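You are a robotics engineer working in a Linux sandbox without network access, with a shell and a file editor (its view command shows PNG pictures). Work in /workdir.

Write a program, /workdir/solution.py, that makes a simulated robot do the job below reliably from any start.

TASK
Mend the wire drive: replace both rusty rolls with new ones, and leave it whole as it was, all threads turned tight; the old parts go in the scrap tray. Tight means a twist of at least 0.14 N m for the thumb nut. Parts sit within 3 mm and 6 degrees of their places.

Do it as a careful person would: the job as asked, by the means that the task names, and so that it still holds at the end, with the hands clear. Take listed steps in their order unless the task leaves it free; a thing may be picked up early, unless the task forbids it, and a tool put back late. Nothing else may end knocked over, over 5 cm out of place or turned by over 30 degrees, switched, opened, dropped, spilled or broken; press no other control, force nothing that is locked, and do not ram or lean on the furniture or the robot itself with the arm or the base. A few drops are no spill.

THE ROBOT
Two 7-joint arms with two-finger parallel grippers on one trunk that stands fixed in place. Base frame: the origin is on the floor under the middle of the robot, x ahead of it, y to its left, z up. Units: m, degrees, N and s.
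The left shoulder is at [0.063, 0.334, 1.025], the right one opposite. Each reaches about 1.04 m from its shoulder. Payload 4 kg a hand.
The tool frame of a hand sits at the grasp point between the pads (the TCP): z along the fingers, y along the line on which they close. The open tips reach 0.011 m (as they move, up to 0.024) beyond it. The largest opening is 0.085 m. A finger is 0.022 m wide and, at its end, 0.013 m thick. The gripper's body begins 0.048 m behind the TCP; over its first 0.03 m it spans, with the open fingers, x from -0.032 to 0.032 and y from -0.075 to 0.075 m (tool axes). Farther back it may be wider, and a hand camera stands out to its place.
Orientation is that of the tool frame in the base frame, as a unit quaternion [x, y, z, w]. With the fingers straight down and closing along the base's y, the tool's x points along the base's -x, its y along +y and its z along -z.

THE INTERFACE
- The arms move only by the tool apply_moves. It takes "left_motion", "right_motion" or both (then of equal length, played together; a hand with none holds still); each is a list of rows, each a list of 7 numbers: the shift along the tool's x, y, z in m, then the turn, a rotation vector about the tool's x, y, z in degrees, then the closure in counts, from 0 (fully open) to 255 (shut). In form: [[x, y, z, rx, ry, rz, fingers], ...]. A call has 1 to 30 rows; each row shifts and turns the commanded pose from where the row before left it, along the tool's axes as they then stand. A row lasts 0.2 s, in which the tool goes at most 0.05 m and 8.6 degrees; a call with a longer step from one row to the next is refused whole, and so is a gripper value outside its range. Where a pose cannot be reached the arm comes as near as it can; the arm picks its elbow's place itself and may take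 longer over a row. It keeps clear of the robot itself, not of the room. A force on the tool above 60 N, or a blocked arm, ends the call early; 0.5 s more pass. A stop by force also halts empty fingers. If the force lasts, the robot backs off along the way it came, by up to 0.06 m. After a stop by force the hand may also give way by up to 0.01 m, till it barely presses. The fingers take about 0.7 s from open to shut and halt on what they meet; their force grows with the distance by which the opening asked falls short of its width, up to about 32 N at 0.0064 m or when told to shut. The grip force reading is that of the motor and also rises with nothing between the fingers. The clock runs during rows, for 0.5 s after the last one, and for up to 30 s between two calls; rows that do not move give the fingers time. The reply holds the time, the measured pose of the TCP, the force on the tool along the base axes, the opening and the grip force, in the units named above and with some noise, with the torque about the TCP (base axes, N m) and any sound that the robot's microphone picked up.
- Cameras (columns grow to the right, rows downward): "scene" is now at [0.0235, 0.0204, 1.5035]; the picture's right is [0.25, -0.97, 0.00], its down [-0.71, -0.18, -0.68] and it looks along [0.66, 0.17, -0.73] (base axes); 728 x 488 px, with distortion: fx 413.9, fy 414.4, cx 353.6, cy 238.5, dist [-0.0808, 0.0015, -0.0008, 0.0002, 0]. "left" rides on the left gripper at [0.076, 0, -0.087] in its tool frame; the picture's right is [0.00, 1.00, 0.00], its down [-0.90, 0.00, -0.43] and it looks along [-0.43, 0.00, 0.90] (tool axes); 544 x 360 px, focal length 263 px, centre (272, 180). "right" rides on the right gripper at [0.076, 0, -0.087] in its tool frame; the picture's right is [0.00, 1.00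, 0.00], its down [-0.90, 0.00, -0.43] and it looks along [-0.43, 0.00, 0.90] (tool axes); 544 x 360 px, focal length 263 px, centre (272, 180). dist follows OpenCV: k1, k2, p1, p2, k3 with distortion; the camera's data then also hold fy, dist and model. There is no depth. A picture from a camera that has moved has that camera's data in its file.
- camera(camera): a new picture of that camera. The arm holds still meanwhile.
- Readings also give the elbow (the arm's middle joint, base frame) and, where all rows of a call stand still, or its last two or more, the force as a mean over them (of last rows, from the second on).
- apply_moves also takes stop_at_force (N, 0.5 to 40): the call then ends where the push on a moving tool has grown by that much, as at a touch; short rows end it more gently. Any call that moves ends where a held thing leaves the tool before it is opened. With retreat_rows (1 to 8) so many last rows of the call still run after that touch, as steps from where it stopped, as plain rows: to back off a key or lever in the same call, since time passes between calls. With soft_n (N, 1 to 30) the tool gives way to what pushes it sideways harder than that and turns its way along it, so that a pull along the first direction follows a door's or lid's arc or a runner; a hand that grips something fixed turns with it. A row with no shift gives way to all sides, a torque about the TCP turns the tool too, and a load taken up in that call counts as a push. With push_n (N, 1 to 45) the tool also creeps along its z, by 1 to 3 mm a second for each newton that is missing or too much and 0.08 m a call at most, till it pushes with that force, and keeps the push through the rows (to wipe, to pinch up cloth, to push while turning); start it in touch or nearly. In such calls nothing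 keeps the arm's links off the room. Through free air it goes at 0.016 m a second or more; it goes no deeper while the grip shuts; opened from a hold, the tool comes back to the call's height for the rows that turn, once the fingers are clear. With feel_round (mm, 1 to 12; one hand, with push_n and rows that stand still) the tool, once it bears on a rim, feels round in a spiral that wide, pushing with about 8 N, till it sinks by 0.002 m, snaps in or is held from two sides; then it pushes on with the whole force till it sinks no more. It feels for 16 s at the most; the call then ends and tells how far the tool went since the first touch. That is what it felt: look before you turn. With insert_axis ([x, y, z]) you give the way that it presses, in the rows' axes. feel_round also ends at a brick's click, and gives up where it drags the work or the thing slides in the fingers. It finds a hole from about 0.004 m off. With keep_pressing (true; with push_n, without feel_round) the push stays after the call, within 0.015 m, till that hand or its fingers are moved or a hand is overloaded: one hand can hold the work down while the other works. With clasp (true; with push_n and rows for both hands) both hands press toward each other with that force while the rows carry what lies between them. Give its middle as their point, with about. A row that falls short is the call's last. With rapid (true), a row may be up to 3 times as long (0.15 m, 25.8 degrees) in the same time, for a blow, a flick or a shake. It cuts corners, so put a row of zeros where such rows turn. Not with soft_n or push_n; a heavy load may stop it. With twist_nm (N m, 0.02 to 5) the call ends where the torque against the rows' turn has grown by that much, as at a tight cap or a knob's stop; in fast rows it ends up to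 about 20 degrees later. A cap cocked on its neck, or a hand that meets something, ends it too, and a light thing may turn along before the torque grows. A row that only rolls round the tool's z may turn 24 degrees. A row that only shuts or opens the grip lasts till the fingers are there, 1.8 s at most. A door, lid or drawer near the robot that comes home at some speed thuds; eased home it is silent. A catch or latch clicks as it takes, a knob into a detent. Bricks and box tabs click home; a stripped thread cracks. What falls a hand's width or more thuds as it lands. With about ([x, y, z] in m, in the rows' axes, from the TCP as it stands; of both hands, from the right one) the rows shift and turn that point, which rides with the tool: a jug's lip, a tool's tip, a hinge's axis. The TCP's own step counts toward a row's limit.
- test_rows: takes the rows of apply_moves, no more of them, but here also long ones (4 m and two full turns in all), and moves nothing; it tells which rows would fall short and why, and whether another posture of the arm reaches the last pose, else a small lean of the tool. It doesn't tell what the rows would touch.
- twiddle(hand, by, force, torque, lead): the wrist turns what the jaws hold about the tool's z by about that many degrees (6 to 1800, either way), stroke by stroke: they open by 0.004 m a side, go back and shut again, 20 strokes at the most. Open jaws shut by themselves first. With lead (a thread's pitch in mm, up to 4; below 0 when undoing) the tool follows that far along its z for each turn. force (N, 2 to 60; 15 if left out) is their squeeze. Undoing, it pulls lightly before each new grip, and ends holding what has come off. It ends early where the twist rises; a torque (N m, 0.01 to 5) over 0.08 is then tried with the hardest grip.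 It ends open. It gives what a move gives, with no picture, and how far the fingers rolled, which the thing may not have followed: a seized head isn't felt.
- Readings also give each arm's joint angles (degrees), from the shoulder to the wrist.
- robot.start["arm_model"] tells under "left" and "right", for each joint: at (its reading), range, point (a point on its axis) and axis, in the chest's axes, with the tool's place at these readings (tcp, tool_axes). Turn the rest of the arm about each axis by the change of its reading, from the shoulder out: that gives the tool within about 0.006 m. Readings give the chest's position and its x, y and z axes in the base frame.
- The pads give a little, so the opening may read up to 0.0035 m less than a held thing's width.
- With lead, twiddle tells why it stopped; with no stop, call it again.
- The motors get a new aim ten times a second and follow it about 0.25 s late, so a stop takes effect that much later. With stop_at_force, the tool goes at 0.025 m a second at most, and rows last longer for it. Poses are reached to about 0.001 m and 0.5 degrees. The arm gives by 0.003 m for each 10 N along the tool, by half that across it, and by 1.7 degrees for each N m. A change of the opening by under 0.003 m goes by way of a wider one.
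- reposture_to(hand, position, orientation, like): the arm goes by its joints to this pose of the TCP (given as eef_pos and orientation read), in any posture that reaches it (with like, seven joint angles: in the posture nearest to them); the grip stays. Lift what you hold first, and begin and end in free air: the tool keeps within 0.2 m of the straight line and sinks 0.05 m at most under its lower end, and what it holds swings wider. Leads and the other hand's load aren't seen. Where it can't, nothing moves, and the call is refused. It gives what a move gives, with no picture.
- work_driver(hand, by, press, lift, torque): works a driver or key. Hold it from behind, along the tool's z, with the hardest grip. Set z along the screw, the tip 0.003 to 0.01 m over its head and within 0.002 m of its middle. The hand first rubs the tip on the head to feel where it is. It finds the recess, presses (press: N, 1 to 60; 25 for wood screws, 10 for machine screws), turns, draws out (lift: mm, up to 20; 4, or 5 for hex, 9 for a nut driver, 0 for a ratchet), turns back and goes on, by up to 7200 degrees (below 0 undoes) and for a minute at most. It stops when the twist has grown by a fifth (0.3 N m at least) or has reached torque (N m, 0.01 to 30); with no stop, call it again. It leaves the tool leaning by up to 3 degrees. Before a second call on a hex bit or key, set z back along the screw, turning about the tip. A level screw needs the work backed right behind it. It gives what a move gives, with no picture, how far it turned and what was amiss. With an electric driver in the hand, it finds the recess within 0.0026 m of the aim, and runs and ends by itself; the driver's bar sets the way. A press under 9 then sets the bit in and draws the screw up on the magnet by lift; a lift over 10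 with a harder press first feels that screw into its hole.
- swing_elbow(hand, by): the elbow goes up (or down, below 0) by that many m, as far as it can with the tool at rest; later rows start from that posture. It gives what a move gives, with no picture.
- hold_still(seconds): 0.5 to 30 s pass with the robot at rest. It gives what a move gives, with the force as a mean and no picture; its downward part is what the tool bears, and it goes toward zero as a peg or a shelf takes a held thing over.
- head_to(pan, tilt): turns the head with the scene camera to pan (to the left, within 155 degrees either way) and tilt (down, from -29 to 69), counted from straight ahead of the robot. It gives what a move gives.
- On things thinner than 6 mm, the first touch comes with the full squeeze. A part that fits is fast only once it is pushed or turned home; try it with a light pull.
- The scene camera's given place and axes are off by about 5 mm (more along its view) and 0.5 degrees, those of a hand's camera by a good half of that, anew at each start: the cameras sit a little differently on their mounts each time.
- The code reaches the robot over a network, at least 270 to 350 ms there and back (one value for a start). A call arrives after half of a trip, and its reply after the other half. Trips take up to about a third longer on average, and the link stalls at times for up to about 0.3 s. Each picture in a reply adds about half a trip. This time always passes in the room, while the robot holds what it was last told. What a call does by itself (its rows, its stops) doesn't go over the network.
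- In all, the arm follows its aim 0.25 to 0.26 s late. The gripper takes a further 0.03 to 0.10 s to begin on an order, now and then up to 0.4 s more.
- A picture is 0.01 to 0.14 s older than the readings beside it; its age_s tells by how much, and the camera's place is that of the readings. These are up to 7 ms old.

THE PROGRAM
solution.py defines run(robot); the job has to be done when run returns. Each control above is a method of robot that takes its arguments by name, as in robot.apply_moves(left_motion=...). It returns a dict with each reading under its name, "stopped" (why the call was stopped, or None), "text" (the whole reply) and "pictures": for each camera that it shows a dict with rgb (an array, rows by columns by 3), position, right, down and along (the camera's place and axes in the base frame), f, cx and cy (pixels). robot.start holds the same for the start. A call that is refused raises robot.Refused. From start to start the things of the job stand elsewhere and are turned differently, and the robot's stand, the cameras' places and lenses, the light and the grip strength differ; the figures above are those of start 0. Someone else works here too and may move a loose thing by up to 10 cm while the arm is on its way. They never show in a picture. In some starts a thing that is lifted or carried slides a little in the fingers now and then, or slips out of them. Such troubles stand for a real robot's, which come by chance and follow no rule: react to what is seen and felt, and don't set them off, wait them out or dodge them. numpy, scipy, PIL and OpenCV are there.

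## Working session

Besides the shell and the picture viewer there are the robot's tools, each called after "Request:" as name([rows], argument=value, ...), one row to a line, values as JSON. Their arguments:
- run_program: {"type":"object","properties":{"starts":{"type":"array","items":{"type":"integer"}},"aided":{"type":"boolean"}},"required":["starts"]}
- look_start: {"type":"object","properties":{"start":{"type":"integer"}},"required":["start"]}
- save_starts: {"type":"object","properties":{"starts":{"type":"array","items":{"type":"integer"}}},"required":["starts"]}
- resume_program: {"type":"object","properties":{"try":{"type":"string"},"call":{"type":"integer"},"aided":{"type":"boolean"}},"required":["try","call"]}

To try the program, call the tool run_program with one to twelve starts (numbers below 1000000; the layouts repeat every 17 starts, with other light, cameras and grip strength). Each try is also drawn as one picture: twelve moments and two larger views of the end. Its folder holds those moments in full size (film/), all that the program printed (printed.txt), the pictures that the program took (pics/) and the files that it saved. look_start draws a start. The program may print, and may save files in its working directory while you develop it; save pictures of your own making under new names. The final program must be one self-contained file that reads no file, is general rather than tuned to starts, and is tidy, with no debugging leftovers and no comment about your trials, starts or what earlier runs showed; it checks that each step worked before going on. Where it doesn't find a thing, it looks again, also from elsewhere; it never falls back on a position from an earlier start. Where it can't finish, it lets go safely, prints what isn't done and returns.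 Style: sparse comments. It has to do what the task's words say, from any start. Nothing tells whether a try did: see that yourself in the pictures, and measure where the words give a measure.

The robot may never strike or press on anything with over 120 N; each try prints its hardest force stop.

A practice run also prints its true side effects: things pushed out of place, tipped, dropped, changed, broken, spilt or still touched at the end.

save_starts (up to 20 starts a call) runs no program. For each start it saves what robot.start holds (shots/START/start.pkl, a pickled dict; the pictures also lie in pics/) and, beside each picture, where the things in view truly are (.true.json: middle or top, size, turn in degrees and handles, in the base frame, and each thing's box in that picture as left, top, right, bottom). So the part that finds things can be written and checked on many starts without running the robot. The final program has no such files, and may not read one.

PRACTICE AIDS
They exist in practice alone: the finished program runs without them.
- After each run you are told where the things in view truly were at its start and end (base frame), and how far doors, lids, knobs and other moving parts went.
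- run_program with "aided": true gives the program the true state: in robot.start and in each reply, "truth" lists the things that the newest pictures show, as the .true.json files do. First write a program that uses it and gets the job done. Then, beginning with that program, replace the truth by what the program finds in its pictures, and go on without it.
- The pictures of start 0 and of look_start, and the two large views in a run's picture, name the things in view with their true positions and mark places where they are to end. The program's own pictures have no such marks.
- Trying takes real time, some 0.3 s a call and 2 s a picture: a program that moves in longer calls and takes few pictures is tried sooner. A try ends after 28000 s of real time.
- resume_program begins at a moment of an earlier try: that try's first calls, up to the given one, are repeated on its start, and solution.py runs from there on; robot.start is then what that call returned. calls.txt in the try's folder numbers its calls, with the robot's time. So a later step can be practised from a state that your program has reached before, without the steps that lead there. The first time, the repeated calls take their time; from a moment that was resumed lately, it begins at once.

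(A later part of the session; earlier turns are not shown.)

```bash
cd /workdir && cat parts/p1_vision.py
```

```text
"""Mends the wire drive: nuts and keeper bar off, rusty rolls to the scrap tray, new rolls on, all closed tight."""
import math
from collections import namedtuple

import cv2
import numpy as np
from scipy.spatial.transform import Rotation

EX, EY, EZ = np.eye(3)
Pose = namedtuple('Pose', 'p R')


def rot(vector):
    return cv2.Rodrigues(np.asarray(vector, float))[0]


def turn(axis, degrees):
    return rot(np.asarray(axis, float) * math.radians(degrees))


def rotvec(R):
    return Rotation.from_matrix(R).as_rotvec()


def norm(v):
    return float(np.linalg.norm(v))


def unit(v):
    return np.asarray(v, float) / max(norm(v), 1e-12)


def angle(a, b):
    return math.degrees(math.atan2(norm(np.cross(a, b)), np.dot(a, b)))


def swing(a, b):
    """The smallest rotation that takes direction a to direction b."""
    axis = np.cross(a, b)
    return turn(unit(axis if norm(axis) > 1e-9 else np.cross(a, EX + 0.3 * EY)), angle(a, b))


def place(pose, points):
    return np.asarray(points) @ pose.R.T + pose.p


def local(pose, points):
    return (np.asarray(points) - pose.p) @ pose.R


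def compose(a, b):
    return Pose(place(a, b.p), a.R @ b.R)


def relative(a, b):
    return Pose(local(a, b.p), a.R.T @ b.R)


# Shapes are lists of convex parts, sized in mm. A part's contrast weighs RGB so that its inside stands out
# by 1 or more; a face (+1 or -1) marks a flat figure on that side of the thing.

Part = namedtuple('Part', 'points contrast face')
LIGHT = np.array([1, 1, 1]) / 3
BLUE = np.array([-0.5, -0.5, 1])
RED = np.array([1, -1, 0])


def prism(outline, z0, z1):
    return np.array([[x, y, z] for z in {z0, z1} for x, y in outline]) / 1000


def disc(radius, z0, z1, x=0, y=0, sides=32):
    a = np.arange(sides) * 2 * math.pi / sides
    return prism(np.c_[x + radius * np.cos(a), y + radius * np.sin(a)], z0, z1)


def box(x0, x1, y0, y1, z0, z1):
    return prism([(x0, y0), (x1, y0), (x1, y1), (x0, y1)], z0, z1)


def strip(a, b, width, z0, z1):
    a, b = np.array(a, float), np.array(b, float)
    side = unit([a[1] - b[1], b[0] - a[0]]) * width / 2
    return prism([a + side, b + side, b - side, a - side], z0, z1)


def finger_tip(width):
    return math.sqrt(0.0575 ** 2 - (width / 2 - 0.0055) ** 2) - 0.033


def finger_boxes(width):
    """Pad, follower and coupler of both fingers, in the tool frame."""
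    y, tip = width * 500, finger_tip(width) * 1000
    one = [(-11, 11, y, y + 13.5, tip - 38, tip), (-14, 14, y + 6, y + 20, tip - 45, tip - 24),
           (-16, 16, y + 6, y + 35, tip - 58, tip - 35), (-19, 19, y + 10, 77, -92, -30)]
    return one + [(x0, x1, -y1, -y0, z0, z1) for x0, x1, y0, y1, z0, z1 in one]


class Camera:
    """What is learnt about a camera: how it sits on its mount, and its colour balance."""

    def __init__(self, name):
        self.name = name
        self.mount = np.zeros(6)
        self.gain = np.ones(3)


class View:
    def __init__(self, picture, camera, tool=None, width=None):
        self.camera, self.tool = camera, tool
        rgb = np.asarray(picture['rgb'], np.float32)[:, :, :3]
        bench = rgb[(rgb[..., 1] > 1.08 * rgb[..., ::2].max(2)) & (rgb[..., 1] > 35) & (rgb[..., 1] < 245)]
        if len(bench) > 4000:
            tone = np.median(bench / bench[:, 1:2], 0) * np.percentile(bench[:, 1], 65)
            camera.gain = np.array([109, 140, 119]) / tone
        self.rgb = cv2.GaussianBlur(rgb * camera.gain.astype(np.float32), (0, 0), 0.6)
        self.size = np.array(rgb.shape[1::-1])
        axes = np.array([picture['right'], picture['down'], picture['along']], float).T
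        self.given = Pose(np.array(picture['position'], float), Rotation.from_matrix(axes).as_matrix())
        self.f = np.array([picture['f'], picture.get('fy', picture['f'])], float)
        self.centre = np.array([picture['cx'], picture['cy']], float)
        self.k = np.array(picture.get('dist', [0, 0])[:2], float)
        self.hidden = np.zeros(rgb.shape[:2], np.uint8)
        if tool is not None:
            for b in finger_boxes(width):
                self.cover(self.hidden, place(tool, box(*b)), 2)

    def pose(self, mount=None):
        mount = self.camera.mount if mount is None else mount
        return compose(self.given, Pose(mount[:3], rot(mount[3:])))

    def project(self, points, mount=None):
        q = local(self.pose(mount), points)
        xy = q[..., :2] / np.maximum(q[..., 2:], 0.005)
        r2 = np.minimum((xy ** 2).sum(-1, keepdims=True), 2)
        return xy * (1 + self.k[0] * r2 + self.k[1] * r2 ** 2) * self.f + self.centre

    def on_plane(self, pixels, z):
        """Where the rays through these pixels meet the level plane at height z."""
        xy = seen = (np.asarray(pixels, float) - self.centre) / self.f
        for _ in range(4):
            r2 = (xy ** 2).sum(-1, keepdims=True)
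            xy = seen / (1 + self.k[0] * r2 + self.k[1] * r2 ** 2)
        eye = self.pose()
        ray = np.concatenate([xy, np.ones_like(xy[..., :1])], -1) @ eye.R.T
        return eye.p + ray * (z - eye.p[2]) / np.minimum(ray[..., 2:], -0.05)

    def cover(self, mask, points, margin):
        hull = cv2.convexHull(np.round(np.clip(self.project(points), -4000, 4000)).astype(np.int32))
        cv2.fillConvexPoly(mask, hull, 1)
        if margin:
            cv2.polylines(mask, [hull], True, 1, 2 * margin)

    def sees(self, pixels, hidden=None):
        hidden = self.hidden if hidden is None else hidden
        inside = ((pixels > 2) & (pixels < self.size - 3)).all(-1)
        at = np.round(np.clip(pixels, 0, self.size - 1)).astype(int)
        return inside & (hidden[at[..., 1], at[..., 0]] == 0)

    def sample(self, pixels):
        pixels = pixels.astype(np.float32)
        return cv2.remap(self.rgb, pixels[..., 0], pixels[..., 1], cv2.INTER_LINEAR, borderMode=cv2.BORDER_REPLICATE)


def colour(rgb, name):
    r, g, b = np.moveaxis(rgb + 4, -1, 0)
    warm, cold = np.log(r / g), np.log(b / g)
    if name == 'green':
        return (warm < -0.13) & (warm > -0.5) & (cold < -0.06) & (g > 28)
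    if name == 'blue':
        return (cold > 0.13) & (cold - warm > 0.25) & (b > 35)
    if name == 'yellow':
        return (cold < -0.28) & (warm > -0.05) & (warm < 0.42) & (warm < -0.7 * cold) & (r > 50)
    if name == 'red':
        return (warm > 0.35) & (cold > -0.33 * warm) & (r > 35)
    if name == 'rust':
        return (warm > 0.12) & (cold < -0.33 * warm) & (cold > -1.5 * warm) & (r > 24) & (r < 190)
    if name in ('black', 'dark'):
        return (g < (92 if name == 'black' else 150)) & (abs(warm) < 0.13) & (abs(cold) < 0.13) | (g < 30)
    if name == 'white':
        return (g > 150) & (abs(warm) < 0.13) & (abs(cold) < 0.25)
    return (abs(warm) < 0.13) & (abs(cold) < 0.13) & (g > 45)


def blobs(view, name, least):
    """The pixels of each patch of this colour."""
    mask = (colour(view.rgb, name) & (view.hidden == 0)).astype(np.uint8)
    mask = cv2.morphologyEx(mask, cv2.MORPH_CLOSE, np.ones((3, 3), np.uint8))
    count, labels, stats, _ = cv2.connectedComponentsWithStats(mask)
    return [np.argwhere(labels == i)[:, ::-1].astype(float) for i in range(1, count) if stats[i, 4] >= least]


def outline(shape, pose, view):
    """Points along the visible edges of a shape: their place on it, normal in the picture, contrast and part."""
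    hidden = view.hidden.copy()
    eye = local(pose, view.pose().p)
    side = 1 if eye[2] > 0 else -1
    found, total = [], 0
    for index in sorted(range(len(shape)), key=lambda i: -(side * shape[i].points[:, 2]).max() - 1e-5 * abs(shape[i].face)):
        points, contrast, face = shape[index]
        if face and face * (eye[2] - points[0, 2]) < 0.2 * norm(eye):
            continue
        if contrast is not None:
            pixels = np.clip(view.project(place(pose, points)), -1500, 1500)
            a = cv2.convexHull(pixels.astype(np.float32), returnPoints=False)[:, 0]
            b = np.roll(a, -1)
            edge = pixels[b] - pixels[a]
            length = np.hypot(*edge.T) + 1e-9
            ends = np.cumsum(length)
            count = int(np.clip(ends[-1] / 2.5, 12, 160))
            along = (np.arange(count) + 0.5) * ends[-1] / count
            i = np.searchsorted(ends, along)
            t = (1 - (ends[i] - along) / length[i])[:, None]
            spots = points[a[i]] * (1 - t) + points[b[i]] * t
            normals = edge[i][:, ::-1] * [1, -1] / length[i, None]
            keep = view.sees(view.project(place(pose, spots)), hidden)
            found.append(np.c_[spots, normals, np.tile([*contrast, index], (count, 1))][keep])
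            total += count
        if not face:
            view.cover(hidden, place(pose, points), 1)
    rows = np.vstack(found) if found else np.zeros((0, 9))
    return rows[:, :3], rows[:, 3:5], rows[:, 5:8], rows[:, 8].astype(int), total


def find_edges(view, pixels, normals, contrast, radius):
    """Offset along each normal of the best edge, and its strength."""
    t = np.arange(-radius - 1.5, radius + 1.51, 0.5)
    profile = view.sample(pixels[:, None] + normals[:, None] * t[:, None])
    value = np.einsum('ntc,nc->nt', profile, contrast)
    step = value[:, :-4] - value[:, 4:]
    t = t[2:-2]
    best = 1 + np.argmax((step * (1 - 0.5 * (t / (radius + 1)) ** 2))[:, 1:-1], 1)
    rows = np.arange(len(best))
    for _ in range(2):
        best = np.clip(best + np.argmax([step[rows, best + k] for k in (-1, 0, 1)], 0) - 1, 1, len(t) - 2)
    a, b, c = (step[rows, best + k] for k in (-1, 0, 1))
    peak = (b >= a) & (b >= c)
    return t[best] + 0.25 * (a - c) / np.minimum(a - 2 * b + c, -1e-6) * peak, np.where(peak, np.maximum(b, 0), 0)


Fit = namedtuple('Fit', 'pose score seen')


def fit(shape, start, views, spread, radii=(6, 4, 2, 2), calibrate=False, axes=np.eye(3)):
    """Moves a shape till its edges lie on those in the views. spread: how far it may be off, along and about axes."""
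    camera = views[0].camera
    x = np.r_[np.zeros(6), camera.mount] if calibrate else np.zeros(6)
    sigma = np.r_[spread, [0.003] * 3, [0.006] * 3][:len(x)]
    posed = lambda x: Pose(start.p + axes @ x[:3], rot(axes @ x[3:6]) @ start.R)
    score = seen = 0
    for radius in radii:
        J, error, strength, total = [], [], [], 0
        for view in views:
            spots, normals, contrast, _, count = outline(shape, posed(x), view)
            total += count
            if len(spots):
                pixels = lambda x: view.project(place(posed(x), spots), x[6:] if calibrate else None)
                now = pixels(x)
                offset, step = find_edges(view, now, normals, contrast, radius)
                J.append(np.stack([((pixels(x + d) - now) * normals).sum(1) / 1e-5 for d in np.eye(len(x)) * 1e-5], 1))
                error.append(offset)
                strength.append(step)
        if sum(map(len, error)) < 12:
            return Fit(start, 0, 0)
        J, error, strength = np.vstack(J), np.concatenate(error), np.minimum(np.concatenate(strength), 1)
        d = np.zeros(len(x))
        for scale in (radius, radius / 2, radius / 4, radius / 5):
            w = 2 * strength ** 2 / (1 + ((error - J @ d) / scale) ** 2) ** 2
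            d = np.linalg.solve(J.T * w @ J + np.diag(sigma ** -2.0), J.T * w @ error - x / sigma ** 2)
        x = x + d
        if calibrate:
            camera.mount = x[6:].copy()
        score, seen = np.mean(strength * np.exp(-((error - J @ d) / 0.9) ** 2)), len(error) / total
    return Fit(posed(x), float(score), seen)
```

```bash
cd /workdir && cat parts/p2_things.py parts/p3_seeing.py parts/p4_arm.py
```

```text
# The drive and its parts. The bench frame lies on the table between the studs: x to the rear, y to the left.

WARM = np.array([1, 0, -1])
STUDS = (0.036, -0.036)
PLATE, GEAR, STUD_TIP = 0.054, 0.063, 0.092
FRONT = -0.18

HOUSING = [Part(box(-40, 84, -95, 95, 48, 53.5), RED / 14, 0), Part(box(86, 135, -83, 65, 20, 53.6), None, 0)]
for s in (1, -1):
    HOUSING += [Part(disc(4.6, 77.1, 77.1, 71.2, 42.2 * s, 12), -LIGHT / 40, 1),
                Part(disc(15, 64, 76, 71.2, 42.2 * s), None, 0),
                Part(disc(7, 60, 72, 45, 81 * s), None, 0),
                Part(strip((44.7, 80.4 * s), (74.8, 45 * s), 10.8, 60, 63.4), RED / 40, 0),
                Part(box(13, 29, 60 * s, 108 * s, 58, 77), None, 0)]

# Footprints in mm with their heights.
SOLIDS = [(-40, 84, -95, 95, 54), (84, 136, -85, 67, 64), (55, 88, -59, 59, 78), (37, 76, 45, 89, 71),
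          (37, 76, -89, -45, 71), (17, 27, -13, 13, 72), (17, 25, 60, 106, 73), (17, 25, -106, -60, 73),
          (13, 29, 80, 96, 77), (13, 29, -96, -80, 77), (10, 34, 85, 115, 7), (10, 34, -115, -85, 7)]


def two_faced(body, figures):
    return [body] + [Part(points * [1, 1, s], contrast, s) for points, contrast in figures for s in (1, -1)]


# radius and half: half sizes across and along the axis; seat: height of the middle when mounted.
Kind = namedtuple('Kind', 'name colour shape radius half seat')
NUT = Kind('thumb nut', 'dark',
           [Part(disc(12.5, -2.3, 8.7), -LIGHT / 25, 0), Part(disc(3.4, 8.9, 8.9), -LIGHT / 12, 1),
            Part(disc(7.4, -9, -3), -BLUE / 15, 0), Part(disc(7.8, -9, -9), EX / 25, -1),
            Part(disc(3.2, -9, -9), -LIGHT / 20, -1)], 0.013, 0.009, 0.093)
BAR = Kind('keeper bar', 'yellow',
           two_faced(Part(box(-48, 48, -10, 10, -4, 4), -BLUE / 35, 0),
                     [(box(-48, 48, -10, 10, 4, 4), -BLUE / 35)] + [(disc(5.7, 4, 4, x), -EX / 30) for x in (-36, 36)]),
           0.01, 0.004, 0.079)
NEW = Kind('new roll', 'blue',
           two_faced(Part(disc(20, -6, 6), None, 0),
                     [(disc(17, 6, 6), BLUE / 20), (disc(10.6, 6, 6), -BLUE / 20), (disc(6, 6, 6), -LIGHT / 25)]),
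           0.02, 0.006, 0.069)
RUSTY = Kind('rusty roll', 'rust',
             two_faced(Part(disc(19.9, -6, 6), -LIGHT / 20, 0),
                       [(disc(17, 6, 6), -WARM / 7), (disc(10.6, 6, 6), WARM / 7), (disc(6, 6, 6), -LIGHT / 15)]),
             0.02, 0.006, 0.069)
TRAY = [Part(np.vstack([disc(7, 0, 30, 58 * a, 48 * b, 16) for a in (1, -1) for b in (1, -1)]), RED / 25, 0)]
BOARD = [Part(box(-80, 80, -35, 35, 12, 12), LIGHT / 25, 0)]
PEGS = [box(31 * s, 50 * s, -5, 5, 0, 0) for s in (1, -1)]


def shifted(shape, pose):
    return [Part(place(pose, points), contrast, face) for points, contrast, face in shape]


def seat(kind, y):
    """Where a part sits when mounted, in the bench frame."""
    return Pose(np.array([0, y, kind.seat]), turn(EZ, 90))


WORN_DRIVE = HOUSING + [Part(box(-10.1, 10.1, -48.5, 48.5, 79, 83), -BLUE / 40, 0)]
for y in STUDS:
    WORN_DRIVE += shifted(NUT.shape[:1], seat(NUT, y)) + [Part(disc(19.8, 63, 75, 0, y * 1000), RED / 14, 0)]
def find_drive(view, least):
    """The bench frame as one view shows it, or None."""
    marks = {'yellow': [(0, y, 82) for y in (-16, 0, 16)],
             'dark': [(0, y, 99) for y in (-36, 36)],
             'red': [(x, y * s, 63) for x, y in ((53, 70), (58, 64)) for s in (1, -1)],
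             'grey': [(x, y * s, 54) for x, y in ((-30, 82), (-10, 82), (-31, 0), (52, 12), (74, 82)) for s in (1, -1)],
             'green': [(x, y * s, 0) for x, y in ((-85, 20), (-85, 90), (-20, 135), (60, 140)) for s in (1, -1)]}
    masks = {name: cv2.GaussianBlur(colour(view.rgb, name).astype(np.float32), (0, 0), 1.2) for name in marks}
    turns = np.array([turn(EZ, a) for a in range(0, 360, 5)])
    guesses = []
    for blob in sorted(blobs(view, 'yellow', 25), key=len)[-25:]:
        heights = np.arange(0.6, min(1.0, view.pose().p[2] - 0.15), 0.015)
        origins = np.array([view.on_plane(blob.mean(0), z + 0.081) - EZ * 0.081 for z in heights])
        score = 1
        for name, points in marks.items():
            pixels = view.project(origins[:, None, None] + np.einsum('aij,nj->ani', turns, np.array(points) / 1000))
            at = np.round(np.clip(pixels, 0, view.size - 1)).astype(int)
            score = score * (0.1 + (masks[name][at[..., 1], at[..., 0]] * view.sees(pixels)).mean(-1))
        for z in np.argsort(-score.max(1))[:2]:
            guesses.append((score[z].max(), Pose(origins[z], turns[score[z].argmax()])))
    guesses = [pose for score, pose in sorted(guesses, key=lambda g: -g[0])[:4] if score > 0.04]
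    fits = [fit(WORN_DRIVE, pose, [view], [0.03, 0.03, 0.03, 1e-4, 1e-4, 0.1], (6, 5, 4, 3, 2, 2)) for pose in guesses]
    best = max(fits, key=lambda f: f.score * f.seen, default=None)
    return best.pose if best and best.score > least else None


class Bench:
    """The bench frame, with a grid over the table for maps of what stands on it."""
    CELL = 0.002
    CORNER = np.array([-0.32, -0.52])

    def __init__(self, pose):
        self.pose = pose
        self.z = pose.p[2]
        self.xy = np.stack(np.meshgrid(np.arange(300), np.arange(500), indexing='ij'), -1) * self.CELL + self.CORNER
        self.drive = np.zeros(self.xy.shape[:2], np.float32)
        for x0, x1, y0, y1, height in SOLIDS:
            self.paint(self.drive, place(pose, box(x0, x1, y0, y1, 0, 0)), height / 1000)
        for y in STUDS:
            for radius, height in ((17, GEAR), (5, STUD_TIP)):
                self.paint(self.drive, place(pose, disc(radius, 0, 0, 0, y * 1000)), height)

    def point(self, x, y, z=0.0):
        return place(self.pose, [x, y, z])

    def beside(self, point):
        """The level step from the drive's plate to a point."""
        xy = local(self.pose, point)[:2]
        return self.pose.R[:, :2] @ (xy - np.clip(xy, [-0.04, -0.095], [0.084, 0.095]))

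    def points(self, z):
        return place(self.pose, np.dstack([self.xy, np.full(self.drive.shape, z)]))

    def cells(self, points):
        at = np.round((local(self.pose, points)[..., :2] - self.CORNER) / self.CELL).astype(int)
        return np.clip(at, 0, np.array(self.drive.shape) - 1)

    def read(self, grid, points):
        at = self.cells(points)
        return grid[at[..., 0], at[..., 1]]

    def footprint(self, points):
        mask = np.zeros(self.drive.shape, np.uint8)
        cv2.fillConvexPoly(mask, cv2.convexHull(self.cells(points)[:, ::-1].astype(np.int32)), 1)
        return mask > 0

    def paint(self, grid, points, height):
        inside = self.footprint(points)
        grid[inside] = np.maximum(grid[inside], height)

    def flatten(self, view, z, hidden=None):
        """The view laid onto the grid at a height, and the cells that it shows."""
        pixels = view.project(self.points(z))
        return view.sample(pixels), view.sees(pixels, hidden)

    def ground(self, views, ignore=()):
        """Likely height of each cell, judged by its colour; nan where no view shows it."""
        heights = np.full(self.drive.shape, np.nan, np.float32)
        for view in views:
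            hidden = view.hidden.copy()
            for points in [place(self.pose, box(*s[:4], 0, s[4])) for s in SOLIDS] + list(ignore):
                view.cover(hidden, points, 2)
            rgb, shown = self.flatten(view, 0, hidden)
            guess = np.select([colour(rgb, name) for name in ('green', 'white', 'blue', 'red')], [0, 0.012, 0.014, 0.03], 0.05)
            heights = np.fmin(heights, np.where(shown, guess, np.nan).astype(np.float32))
        known = np.nan_to_num(heights, nan=0.05)
        return np.where(np.isnan(heights), np.nan, np.minimum(known, np.maximum(shrink_thin(known, 5), 0.014)))

    def candidates(self, kind, view):
        """Rough poses of all that looks like a thing of this kind."""
        found = []
        for level in (0, PLATE):
            z = level + 2 * kind.half
            rgb, shown = self.flatten(view, z)
            masks = [(colour(rgb, name) & shown).astype(np.float32) for name in [kind.colour] + ['black'] * (kind is NUT)]
            yaws = np.arange(0, 180, 10) if kind is BAR else [0]
            scores = np.array([[match(mask, shown, kind, yaw) for yaw in yaws] for mask in masks]).max(0)
            score = scores.max(0) * ((grow(self.drive, 9) >= PLATE) if level else (self.drive < PLATE))
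            for _ in range(4):
                i, j = np.unravel_index(score.argmax(), score.shape)
                if score[i, j] < 0.3:
                    break
                R = self.pose.R @ turn(EZ, yaws[scores[:, i, j].argmax()])
                found.append(Pose(self.point(*self.xy[i, j], z - kind.half), R))
                score[np.hypot(*(self.xy - self.xy[i, j]).T).T < (0.05 if kind is BAR else 1.6 * kind.radius)] = 0
        return found

    def patches(self, kind, view):
        """Rough poses at the patches of a thing's brightest colour, for when it may not lie flat."""
        found = []
        for blob in blobs(view, 'yellow' if kind is NUT else kind.colour, 12):
            for level in (0, PLATE):
                points = view.on_plane(blob, self.z + level + kind.radius)
                middle = points.mean(0)
                spread, axes = np.linalg.eigh(np.cov(points[:, :2].T))
                long = 0.012 < math.sqrt(spread[1]) < 0.04 if kind is BAR else math.sqrt(spread[1]) < 0.8 * kind.radius
                if long and (self.read(grow(self.drive, 25), middle) >= PLATE if level else self.read(self.drive, middle) < PLATE):
                    found.append(Pose(middle, turn(EZ, math.degrees(math.atan2(axes[1, 1], axes[0, 1])))))
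        return found

    def find(self, shape, name, views, rear=0.3):
        """The pose of a large flat thing of this colour on the table, or None."""
        fits = []
        for view in views:
            rgb, shown = self.flatten(view, 0.02)
            mask = (colour(rgb, name) & shown & (self.drive == 0) & (self.xy[..., 0] < rear)).astype(np.uint8)
            count, labels, stats, _ = cv2.connectedComponentsWithStats(shrink_thin(mask, 3))
            if count < 2 or stats[1:, 4].max() < 1000:
                continue
            centre, _, yaw = cv2.minAreaRect(self.xy[labels == 1 + stats[1:, 4].argmax()].astype(np.float32))
            fits += [fit(shape, Pose(self.point(*centre), self.pose.R @ turn(EZ, yaw + a)), views,
                         [0.03, 0.03, 1e-4, 1e-4, 1e-4, 0.3], (16, 12, 8, 5, 3, 2)) for a in (0, 90)]
        best = max(fits, key=lambda f: f.score, default=None)
        return best.pose if best and best.score > 0.4 and best.seen > 0.4 else None


def grow(grid, cells):
    return cv2.dilate(grid, cv2.getStructuringElement(cv2.MORPH_ELLIPSE, (cells, cells)))


def shrink_thin(grid, cells):
    return cv2.morphologyEx(grid, cv2.MORPH_OPEN, cv2.getStructuringElement(cv2.MORPH_ELLIPSE, (cells, cells)))


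def match(mask, shown, kind, yaw):
    """For each cell: how much of a thing's face there has its colour, less how much of its surroundings has."""
    span = 30 if kind is BAR else 15
    x, y = np.mgrid[-span:span + 1, -span:span + 1] * 2.0
    if kind is BAR:
        c, s = math.cos(math.radians(yaw)), math.sin(math.radians(yaw))
        out = np.maximum(abs(c * x + s * y) - 48, abs(c * y - s * x) - 10)
    else:
        out = np.hypot(x, y) - kind.radius * 1000
    face = (out < -4) & (out > -9) if kind is NEW else (out < -1) & (out > -13)
    means = []
    for region in (face, (out > 3) & (out < 9)):
        kernel = (region / region.sum()).astype(np.float32)
        means.append(cv2.filter2D(mask, -1, kernel) / np.maximum(cv2.filter2D(shown.astype(np.float32), -1, kernel), 0.6))
    return means[0] - means[1]


def tilt_of(pose):
    return angle(pose.R[:, 2], EZ)


def filled(kind, pose, views):
    """The share of a thing's face that has its colour."""
    hits, toppled = [], kind is NUT and tilt_of(pose) > 50
    for view in views:
        if kind is BAR:
            face = box(-20, 20, -6, 6, 0, 0)
        elif kind is NUT:
            face = disc(9, 2, 2, sides=12) if toppled else disc(6.2, 8.7, 8.7, sides=12)
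        else:
            z = math.copysign(6, local(pose, view.pose().p)[2])
            face = disc(13.8 if kind is NEW else 18.3, z, z, sides=12)
        pixels = view.project(place(pose, face))
        rgb = view.sample(pixels[None])[0]
        hits += list((~colour(rgb, 'green') if toppled else colour(rgb, kind.colour))[view.sees(pixels)])
    return np.mean(hits) if hits else 0


def postures(kind, guess):
    """The ways in which a thing might lie, as orientations."""
    if kind is BAR:
        flat = turn(EZ, math.degrees(math.atan2(guess.R[1, 0], guess.R[0, 0])))
        return [flat @ turn(EY, pitch) @ turn(EX, roll) for pitch in range(-66, 67, 22) for roll in (0, 45, 90, 135)]
    leans = (40, 90, 135) if kind is NUT else (25, 55, 85)
    return [np.eye(3), turn(EX, 180)] + [turn(EZ, a) @ turn(EX, lean) for lean in leans for a in range(0, 360, 45)]


def examine(kind, guess, views, thorough=False):
    """The pose of a thing near a guess. Thorough: also tried from all the ways it might lie."""
    def attempt(start, radii):
        found = fit(kind.shape, start, views, [0.01, 0.01, 0.01, 0.3, 0.3, 0.3], radii)
        trust = min(1, 0.3 + 1.4 * filled(kind, found.pose, views)) * min(1, found.seen / 0.3)
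        return found._replace(score=found.score * trust)

    fits = [attempt(guess, (8, 6, 4, 3, 2, 2))]
    if thorough:
        rough = sorted((attempt(Pose(guess.p, R), (10, 6, 3)) for R in postures(kind, guess)), key=lambda f: -f.score)
        fits += [attempt(f.pose, (6, 4, 3, 2, 2)) for f in rough[:3]]
    best = max(fits, key=lambda f: f.score)
    if kind is not NUT and best.pose.R[2, 2] < 0:
        best = best._replace(pose=Pose(best.pose.p, best.pose.R @ turn(EX, 180)))
    return best
    """A step did not work out and is to be tried anew."""


class Failure(Exception):
    """The job cannot go on."""


def raised(pose, height):
    return Pose(pose.p + EZ * height, pose.R)


def downward(yaw, lean=0):
    return turn(EZ, yaw) @ np.diag([-1.0, 1, -1]) @ turn(EY, lean)


def lattice(bounds, spacing):
    """Points over the surface of a box."""
    low, high = np.array(bounds[::2]), np.array(bounds[1::2])
    axes = [np.linspace(a, b, math.ceil((b - a) / spacing) + 1) for a, b in zip(low, high)]
    points = np.stack(np.meshgrid(*axes), -1).reshape(-1, 3)
    return points[(np.isclose(points, low) | np.isclose(points, high)).any(1)] / 1000


HAND = np.vstack([lattice(b, 13) for b in ((-32, 32, -42, 42, -97, -48), (-40, 40, -40, 40, -190, -97),
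                                          (-58, -32, -19, 19, -120, -82), (38, 98, -22, 22, -115, -80),
                                          (38, 85, -45, 45, -175, -125))])
HAND_CAMERA = np.array([0.076, 0, -0.087])
LINE_OF_SIGHT = unit([-0.25, 0, 0.97])
STILL = [0] * 6


def gripper_points(*widths):
    """Points on the pads, and on all the rest of the hand, over these openings."""
    boxes = [finger_boxes(w) for w in widths]
    pads = [lattice(b[i], 5.5) for b in boxes for i in (0, 4)]
    links = [lattice(b[i], 10) for b in boxes[:1] for i in (1, 2, 3, 5, 6, 7)]
    return np.vstack(pads), np.vstack(links + [HAND])


class Arm:
    def __init__(self, robot, side, readings):
        self.robot, self.side, self.readings = robot, side, readings
        model = robot.start['arm_model'][side]
        chest = Pose(np.array(readings['chest position']), np.array(readings['chest axes']).T)
        self.home, self.limits = np.array(model['at']), np.array(model['range'])
        self.pivots = place(chest, model['point'])
        self.axes = np.array([unit(chest.R @ a) for a in model['axis']])
        self.home_tool = compose(chest, Pose(np.array(model['tcp']), np.array(model['tool_axes']).T))
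        self.shoulder = self.pivots[1]
        # The last joint is counted about the tool's z on both arms.
        self.sense = np.sign(self.axes[6] @ self.home_tool.R[:, 2])
        self.axes[6] *= self.sense
        self.home[6] *= self.sense
        self.camera = Camera(side)
        self.calibrated = False
        self.closure = 0
        self.held = None

    def reading(self, name):
        return np.array(self.readings[f'{self.side}_{name}'], float)

    @property
    def pose(self):
        return Pose(self.reading('eef_pos'), Rotation.from_quat(self.reading('orientation')).as_matrix())

    @property
    def width(self):
        return float(self.reading('grip_width'))

    @property
    def wrist(self):
        return self.sense * self.reading('joint angles')[6]

    def distance(self, point):
        return norm((point - self.shoulder)[:2])

    def forward(self, joints):
        link, pivots, axes = Pose(np.zeros(3), np.eye(3)), [], []
        for pivot, axis, by in zip(self.pivots, self.axes, joints - self.home):
            pivots.append(place(link, pivot))
            axes.append(link.R @ axis)
            R = turn(axis, by)
            link = compose(link, Pose(pivot - R @ pivot, R))
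        return compose(link, self.home_tool), np.array(pivots), np.array(axes)

    def solve(self, goal):
        """Joint angles for a tool pose with the elbow up, and by how much they miss it."""
        dx, dy, _ = goal.p - 0.3 * goal.R[:, 2] - self.shoulder
        joints = np.array([math.degrees(math.atan2(dy, dx)) * self.axes[0, 2], 45, 0, 70, 0, 65, 0])
        for _ in range(25):
            tool, pivots, axes = self.forward(joints)
            error = np.r_[goal.p - tool.p, 0.3 * rotvec(goal.R @ tool.R.T), -0.05 * math.radians(joints[2])]
            if norm(error) < 3e-4:
                break
            J = np.vstack([np.cross(axes, tool.p - pivots).T, 0.3 * axes.T, 0.05 * np.eye(7)[2]])
            step = np.linalg.solve(J.T @ J + 1e-4 * np.eye(7), J.T @ error)
            joints = joints + np.degrees(step / max(1, abs(step[:6]).max() / 0.5))
            joints[:6] = np.clip(joints[:6], self.limits[:6, 0] + 4, self.limits[:6, 1] - 4)
            joints[6] = (joints[6] + 180) % 360 - 180
        return joints, norm(error[:6])

    def bend(self, joints):
        """How far the wrist stays from straight, where it could flip over, wherever the elbow swings."""
        tool, pivots, axes = self.forward(joints)
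        line = pivots[5] - pivots[1]
        return angle(tool.R[:, 2], line) - angle(axes[4] * (axes[4] @ line), line)

    def call(self, name, **arguments):
        try:
            reply = getattr(self.robot, name)(**arguments)
        except self.robot.Refused as refusal:
            raise Again(f'{name} was refused ({refusal})')
        self.readings.update(reply)
        if self.held and self.width < self.held.width - 0.004:
            thing, self.held = self.held, None
            thing.pose, thing.stud = compose(self.pose, thing.grip), None
            raise Again(f'the {thing.kind.name} slipped out')
        return reply

    def send(self, steps, **options):
        """Plays steps of six numbers with the fingers as last set; tells whether they were cut short."""
        rows = [[*map(float, step), self.closure] for step in steps]
        for i in range(0, len(rows), 30):
            if self.call('apply_moves', **{self.side + '_motion': rows[i:i + 30]}, **options)['stopped']:
                return True
        return False

    def steps(self, poses):
        steps, last = [], self.pose
        for pose in poses:
            shift, spin = local(last, pose.p), np.degrees(rotvec(last.R.T @ pose.R))
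            count = max(1, math.ceil(norm(shift) / 0.035), math.ceil(norm(spin) / 8.3))
            steps += [[*turn(spin, i / count).T @ shift / count, *spin / count] for i in range(count)]
            last = pose
        return steps

    def path(self, goal):
        """Poses from here to the goal, with the wrist going the way that stays within its range."""
        start = self.pose
        lean = rotvec(swing(start.R[:, 2], goal.R[:, 2]))
        rest = (rot(lean) @ start.R).T @ goal.R
        roll = math.degrees(math.atan2(rest[1, 0], rest[0, 0]))
        here = self.wrist + (self.solve(start)[0][6] - self.wrist + 180) % 360 - 180
        roll += 360 * round((self.solve(goal)[0][6] - here - roll) / 360)
        count = math.ceil(max(1, norm(goal.p - start.p) / 0.025, math.hypot(roll, math.degrees(norm(lean))) / 8))
        return [Pose(start.p + t * (goal.p - start.p), rot(lean * t) @ start.R @ turn(EZ, roll * t))
                for t in np.arange(1, count + 1) / count]

    def move(self, goal, **options):
        return self.send(self.steps([goal]), **options)

    def shift(self, by, **options):
        return self.move(Pose(self.pose.p + by, self.pose.R), **options)

    def nudge(self, goal, gain):
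        now = self.pose
        return self.steps([Pose(now.p + gain * (goal.p - now.p), now.R @ rot(gain * rotvec(now.R.T @ goal.R)))])

    def settle(self, goal, within=0.0004):
        for gain in (1, 0.8, 0.8, 0.7, 0.7):
            error = goal.p - self.pose.p
            if norm(error[:2]) < within and abs(error[2]) < 0.0015:
                break
            if self.send(self.nudge(goal, gain), stop_at_force=6):
                break

    def roll(self, degrees, sink=0.0, pace=22.5):
        count = max(1, math.ceil(abs(degrees) / pace))
        return [[0, 0, sink / count, 0, 0, degrees / count]] * count

    def set_fingers(self, width):
        self.closure = int(np.clip(round(255 * (1 - width / 0.0852)), 0, 255))

    def fingers(self, width):
        if width:
            self.held = None
        self.set_fingers(width)
        self.send([STILL])

    def twist(self, samples):
        """The torque that the hand keeps up about the tool's z, at rest."""
        values = []
        for _ in range(samples):
            self.send([STILL] * 2)
            values.append(-self.reading('ft_torque') @ self.pose.R[:, 2])
        return np.mean(values)
```

```bash
cd /workdir && sed -n 1,300p parts/p5_work.py
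```

```text
class Thing:
    def __init__(self, kind, pose=None, stud=None):
        self.kind, self.pose = kind, pose
        self.stud = stud    # the bench y of its seat while it is mounted
        self.grip = None    # its pose in the tool frame while it is held
        self.width = 0
        self.sure = False   # whether the last picture showed how it is held
        self.failed = []    # tool orientations that did not get hold of it
        self.missed = None  # where a close look did not show it
        self.dragged = 0

    def span(self):
        """Its width between fingers that close level."""
        if self.kind is BAR:
            return float(np.ptp(self.points() @ unit(np.cross(EZ, self.pose.R[:, 0]))))
        return 2 * self.kind.radius

    def points(self, pose=None):
        solids = [part.points for part in self.kind.shape if not part.face]
        return place(pose or self.pose, lattice((-48, 48, -10, 10, -4, 4), 8) if self.kind is BAR else np.vstack(solids))


def cheapest(options, extra):
    """The option with the least sum of its own cost and extra(option); options are (cost, option)."""
    best, least = None, 1e4
    for cost, option in sorted(options, key=lambda o: o[0]):
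        if cost >= least:
            break
        cost += extra(option, least - cost)
        if cost < least:
            best, least = option, cost
    return best


class Workshop:
    """Looking, carrying, taking and setting down on the bench."""

    def __init__(self, robot):
        self.robot = robot
        self.readings = dict(robot.start)
        self.arms = [Arm(robot, side, self.readings) for side in ('left', 'right')]
        self.main = self.active = self.bench = self.ground = self.tray = None
        self.things = []

    # What stands where

    def left_end(self):
        table = (self.ground == 0).sum(0) > 15
        return max(0.3, self.bench.xy[0, table, 1].max(initial=0))

    def heights(self, ground, *without):
        bench = self.bench
        grid = np.maximum(ground, bench.drive).astype(np.float32)
        if self.tray:
            grid[bench.footprint(place(self.tray, TRAY[0].points))] = 0.03
            grid[bench.footprint(place(self.tray, box(-59, 59, -49, 49, 0, 0)))] = 0.004
        for thing in self.things:
            if thing.pose and thing not in without and all(thing is not arm.held for arm in self.arms):
                bench.paint(grid, thing.points(), thing.points()[:, 2].max() - bench.z)
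        return grid

    def backdrop(self):
        """Heights that keep the hand off the leaflets behind the drive."""
        return np.clip((self.bench.xy[..., 0] - 0.125) * 2.5, 0, 0.3).astype(np.float32)

    def airspace(self):
        """The height over each cell that is free for travel."""
        known = self.heights(np.clip(np.nan_to_num(self.ground, nan=0.06), 0.02, None))
        return grow(np.maximum(known, self.backdrop()), 11) + 0.012

    def depths(self, grid, points):
        return self.bench.read(grid, points) + self.bench.z - points[:, 2]

    def in_tray(self, point):
        return self.tray is not None and (abs(local(self.tray, point)) < [0.055, 0.045, 0.04]).all()

    # Moving

    def awkwardness(self, arm, pose):
        """What a pose costs the arm: infinite where it is out of reach."""
        wrist = pose.p - 0.31 * pose.R[:, 2]
        if norm(wrist - arm.shoulder) > 0.745:
            return math.inf
        joints, miss = arm.solve(pose)
        bend = arm.bend(joints)
        if miss > 0.001 or abs(joints[6]) > 155 or bend < 10:
            return math.inf
        cost = (joints[6] / 130) ** 4 + abs(joints[6] - arm.wrist) / 400
        cost += max(0, 25 - joints[3]) / 20 + max(0, 20 - bend) / 10
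        # Turning the wrist one way swings the elbow out, so that way is spared near the bench's end.
        reach = max(local(self.bench.pose, p)[1] for p in (pose.p, wrist)) - self.left_end()
        return cost + np.clip(reach / 0.1 + 2.3, 0, 1) * max(0, joints[6]) / 40 + max(0, reach + 0.06) * 100

    def hand_points(self, arm):
        points = list(gripper_points(arm.width))
        return np.vstack(points + ([arm.held.points(arm.held.grip)] if arm.held else []))

    def travel(self, arm, goal, opening=None):
        """Takes the hand to a pose, low but clear of all that stands on the bench."""
        points, airspace = self.hand_points(arm), self.airspace()
        if opening is not None:
            points = np.vstack([points, *gripper_points(opening)])
        for tries in range(3):
            if tries or abs(arm.reading('joint angles')[2]) > 75:
                arm.call('swing_elbow', hand=arm.side, by=0.3)
            path = [arm.pose] + arm.path(goal)
            xy = np.array([pose.p[:2] for pose in path])
            needed = np.array([pose.p[2] + self.depths(airspace, place(pose, points)).max() for pose in path])
            apart = np.linalg.norm(xy[:, None] - xy, axis=2)
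            lows = (needed - 1.5 * np.maximum(apart - 0.025, 0)).max(1)
            path = [raised(pose, max(0, z - pose.p[2])) for pose, z in zip(path, lows)]
            if opening is not None and opening > arm.width + 0.003 and path[0].p[2] > arm.pose.p[2] + 0.005:
                arm.move(path.pop(0))
            if opening is not None:
                arm.set_fingers(opening)
            arm.send(arm.steps(path + [goal]))
            if norm(arm.pose.p - goal.p) < 0.006 and norm(rotvec(arm.pose.R.T @ goal.R)) < 0.05:
                return
        raise Again('the hand did not get where it should')

    def use(self, arm):
        """Makes room for an arm by drawing the other one back."""
        if arm is self.active:
            return arm
        other = self.arms[1 - self.arms.index(arm)]
        side = -1 if arm.side == 'right' else 1
        corners = [(x, y) for x in (-0.18, 0.05) for y in ((-0.33, 0.28) if arm is self.main else (0, 0.33 * side))]
        busy = np.vstack([np.linspace(arm.shoulder, self.bench.point(*c), 20) for c in corners])[:, :2]
        room = lambda p: min(0.3, np.linalg.norm(busy - p[:2], axis=1).min())
        now = other.pose
        if room(now.p) < 0.3 or now.p[2] < self.bench.z + 0.2:
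            spots = [other.shoulder * [1, 1, 0] + turn(EZ, a) @ EX * r + EZ * (self.bench.z + 0.33)
                     for a in range(-70, 71, 10) for r in (0.33, 0.4, 0.47)]
            spots = [p for p in spots if (local(self.bench.pose, p)[:2] < [-0.12, 0.25]).all()]
            options = [(-40 * room(p) + 6 * norm(p - now.p), Pose(p, downward(yaw))) for p in spots for yaw in range(0, 360, 45)]
            goal = cheapest(options, lambda pose, _: self.awkwardness(other, pose))
            if goal:
                self.travel(other, goal)
        self.active = arm
        return arm

    def arm_for(self, point):
        nearer = min(self.arms, key=lambda arm: arm.distance(point) + 0.05 * (arm is not self.main))
        arm = self.use(self.main if self.main.distance(point) < 0.8 else nearer)
        if not arm.calibrated:
            views = [self.look(arm, self.bench.point(0.02, 0, 0.06), 0.3)]
            views.append(self.look(arm, self.bench.point(0.02, 0, 0.06), 0.26, unlike=views))
            fit(HOUSING, self.bench.pose, views, [2e-4] * 6, (8, 6, 4, 2, 2), calibrate=True)
            arm.calibrated = True
        return arm

    # Looking

    def snap(self, arm):
        """A picture by the hand's camera; it also updates the map, and the pose of what the hand holds."""
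        reply = arm.call('camera', camera=arm.side)
        view = View(reply['pictures'][arm.side], arm.camera, arm.pose, arm.width)
        if arm.held:
            self.regard(arm.held, view)
            view.cover(view.hidden, arm.held.points(compose(view.tool, arm.held.grip)), 4)
        if self.main.calibrated:
            self.note_ground(view)
        return view

    def note_ground(self, view):
        ground = self.bench.ground([view])
        self.ground = np.where(np.isnan(ground), self.ground, ground)

    def regard(self, thing, view):
        tool, grip = view.tool, thing.grip
        spread = [0.004, 0.001, 0.004, 0.01, 0.02 if thing.kind is NUT else 0.15, 0.01]

        def attempt(dx, dz, lean):
            start = compose(tool, Pose(grip.p + [dx, 0, dz], turn(EY, lean) @ grip.R))
            found = fit(thing.kind.shape, start, [view], spread, (7, 5, 3, 2, 2), axes=tool.R)
            return found._replace(score=0) if thing.kind is NUT and filled(NUT, found.pose, [view]) < 0.3 else found

        best = attempt(0, 0, 0)
        if best.score < 0.6:
            slid = [attempt(dx, dz, lean) for dx in (-0.005, 0, 0.005) for dz in (0, 0.005) for lean in (-18, 0, 18)]
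            best = max([best._replace(score=best.score + 0.05)] + slid, key=lambda f: f.score)
        thing.sure = best.score > 0.5
        if thing.sure:
            grip = relative(tool, best.pose)
            thing.grip = Pose(grip.p * [1, 0, 1], grip.R)

    def look(self, arm, point, distance=0.2, unlike=(), yaw=None):
        """A picture of a point from a handy direction, and another one than that of the views in unlike."""
        points, airspace = self.hand_points(arm), self.airspace()
        heights = self.heights(np.zeros_like(self.bench.drive))
        outward = np.cross(unit((point - arm.shoulder) * [1, 1, 0]), EZ)
        options = []
        for a in range(0, 360, 20):
            for lean in (0, -14):
                for out in (0, 12, 24, 36):
                    R = turn(outward, out) @ downward(a, lean)
                    sight = R @ LINE_OF_SIGHT
                    pose = Pose(point - sight * distance - R @ HAND_CAMERA, R)
                    cost = (angle(sight, -EZ) / 30) ** 2 + (angle(R[:, 2], -EZ) / 35) ** 2
                    cost += sum(3 * max(0, 1 - angle(sight, point - v.pose().p) / 30) for v in unlike)
                    if yaw is not None:
                        cost += angle(R[:, 0], downward(yaw)[:, 0]) / 10
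                    options.append((cost, pose))

        def extra(pose, budget):
            ray = np.linspace(point, place(pose, HAND_CAMERA), 30)[4:]
            cost = 200 * max(0, self.depths(airspace, place(pose, points)).max()) + 100 * max(0, self.depths(heights, ray).max() + 0.01)
            return cost if cost > budget else cost + self.awkwardness(arm, pose)

        goal = cheapest(options, extra)
        if goal is None:
            raise Again('no way to look there')
        self.travel(arm, goal, None if arm.held else 0.085)
        return self.snap(arm)

    def sweep(self):
        """Points from which the whole work place is seen."""
        return [self.bench.point(x, y) for x, y in ((-0.06, 0.17), (-0.1, -0.03), (-0.07, -0.22), (0.07, -0.2), (0.07, 0.17), (0.03, 0))]

    def taken(self, thing, point):
        """Whether what shows at this point is something else than the thing looked for."""
        x, y, z = local(self.bench.pose, point)
        if thing.kind is RUSTY and self.in_tray(point) or not (-0.24 < x < 0.2 and -0.005 < z < 0.125):
            return True
        if thing.kind is NUT and z < cv2.erode(self.bench.drive, np.ones((3, 3)))[tuple(self.bench.cells(point))] - 0.004:
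            return True
        return any(other is not thing and other.kind is thing.kind and other.pose
                   and norm(other.pose.p - point) < (0.03 if other.stud is not None else 0.015) for other in self.things)

    def guesses(self, thing, view, thorough=True):
        """Yields poses at which a view may show the thing: first those where it lies flat, then any others."""
        kind = thing.kind
        away = lambda pose: min(norm((pose.p - thing.pose.p)[:2]), 0.2) if thing.pose else 0

        def ranked(fits, least):
            poses = []
            for found in sorted(fits, key=lambda f: away(f.pose) - f.score):
                if found.score > least and not self.taken(thing, found.pose.p) and all(norm(found.pose.p - p.p) > 0.01 for p in poses):
                    poses.append(found.pose)
            return poses[:3]

        candidates = self.bench.candidates(kind, view)
        known = [thing.pose] if thing.pose else []
        seats = [compose(self.bench.pose, seat(kind, y)) for y in ([0] if kind is BAR else [] if kind is NUT else STUDS)]
        yield from ranked([examine(kind, pose, [view]) for pose in candidates + known + seats], 0.3)
        if thorough:
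            poses = [pose for group in (self.bench.patches(kind, view), candidates)
                     for pose in sorted((p for p in group if not self.taken(thing, p.p)), key=away)[:3]]
            yield from ranked([examine(kind, pose, [view], thorough=True) for pose in poses], 0.4)

    def settled(self, thing, pose, views):
        """A fitted pose made exact where the thing lies flat, on the table or in its seat."""
        kind = thing.kind
        up = EZ if pose.R[2, 2] > 0 else -EZ
        if kind is BAR and thing.pose and pose.R[:, 0] @ thing.pose.R[:, 0] < 0:
            pose = Pose(pose.p, pose.R @ turn(EZ, 180))
        if angle(pose.R[:, 2], up) > (9 if kind in (NUT, BAR) else 4) or kind is BAR and abs(pose.R[2, 0]) > 0.05:
            return pose
        pose, spread = Pose(pose.p, swing(pose.R[:, 2], up) @ pose.R), [0.003, 0.003, 0.003, 1e-4, 1e-4, 0.05]
        for y in [0] if kind is BAR else STUDS:
            mounted = compose(self.bench.pose, seat(kind, y))
            if norm((mounted.p - pose.p)[:2]) < 0.003 and abs(mounted.p[2] - pose.p[2]) < 0.002:
                return mounted
        if abs(pose.p[2] - kind.half - self.bench.z) < 0.0025:
            pose, spread[2] = raised(pose, self.bench.z + kind.half - pose.p[2]), 1e-4
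        return fit(kind.shape, pose, views, spread, (3, 2, 2)).pose

    def confirm(self, thing, guess, view, lenient):
        """Takes a close look at a guess. Where it is the thing, notes its pose and returns the arm and the views."""
        kind, arm = thing.kind, self.arm_for(guess.p)
        if view.camera is not arm.camera or norm(view.pose().p - guess.p) > 0.24:
            view = self.look(arm, guess.p)
            guess = next((g for g in self.guesses(thing, view) if norm(g.p - guess.p) < 0.04), guess)
        views = [view, self.look(arm, guess.p, unlike=[view])]
        found = examine(kind, guess, views)
        if found.score < 0.68 or tilt_of(found.pose) > 7:
            found = max((examine(kind, g, views, thorough=True) for g in (guess, found.pose)), key=lambda f: f.score)
        expected = thing.pose and norm(found.pose.p - thing.pose.p) < 0.006
        if found.score < (0.48 if lenient or expected else 0.55) or self.taken(thing, found.pose.p):
            return None
        thing.pose = self.settled(thing, found.pose, views)
        return arm, views

    def locate(self, thing):
        """Finds a thing: first where it was last known, then all over the work place, from several sides."""
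        points = self.sweep() + [self.bench.point(-0.08, -0.34), self.bench.point(-0.08, 0.27)]
        looks = [(point, 0.33) for point in points] * 2
        if thing.pose:
            below = thing.pose.p.copy()
            below[2] = min(below[2], self.bench.z + self.bench.read(self.bench.drive, below) + 0.01)
            looks = [(below, 0.2), (below, 0.32)] + looks
        wrong, seen = [], []
        for point, distance in looks:
            arm = self.arm_for(point) if distance < 0.3 else self.use(self.main)
            try:
                view = self.look(arm, point, distance, [v for p, v in seen if p is point])
                seen.append((point, view))
                lenient = len(seen) > len(looks) - len(points)
                for guess in self.guesses(thing, view):
                    if sum(norm(guess.p - p) < 0.02 for p in wrong) < 1 + lenient:
```

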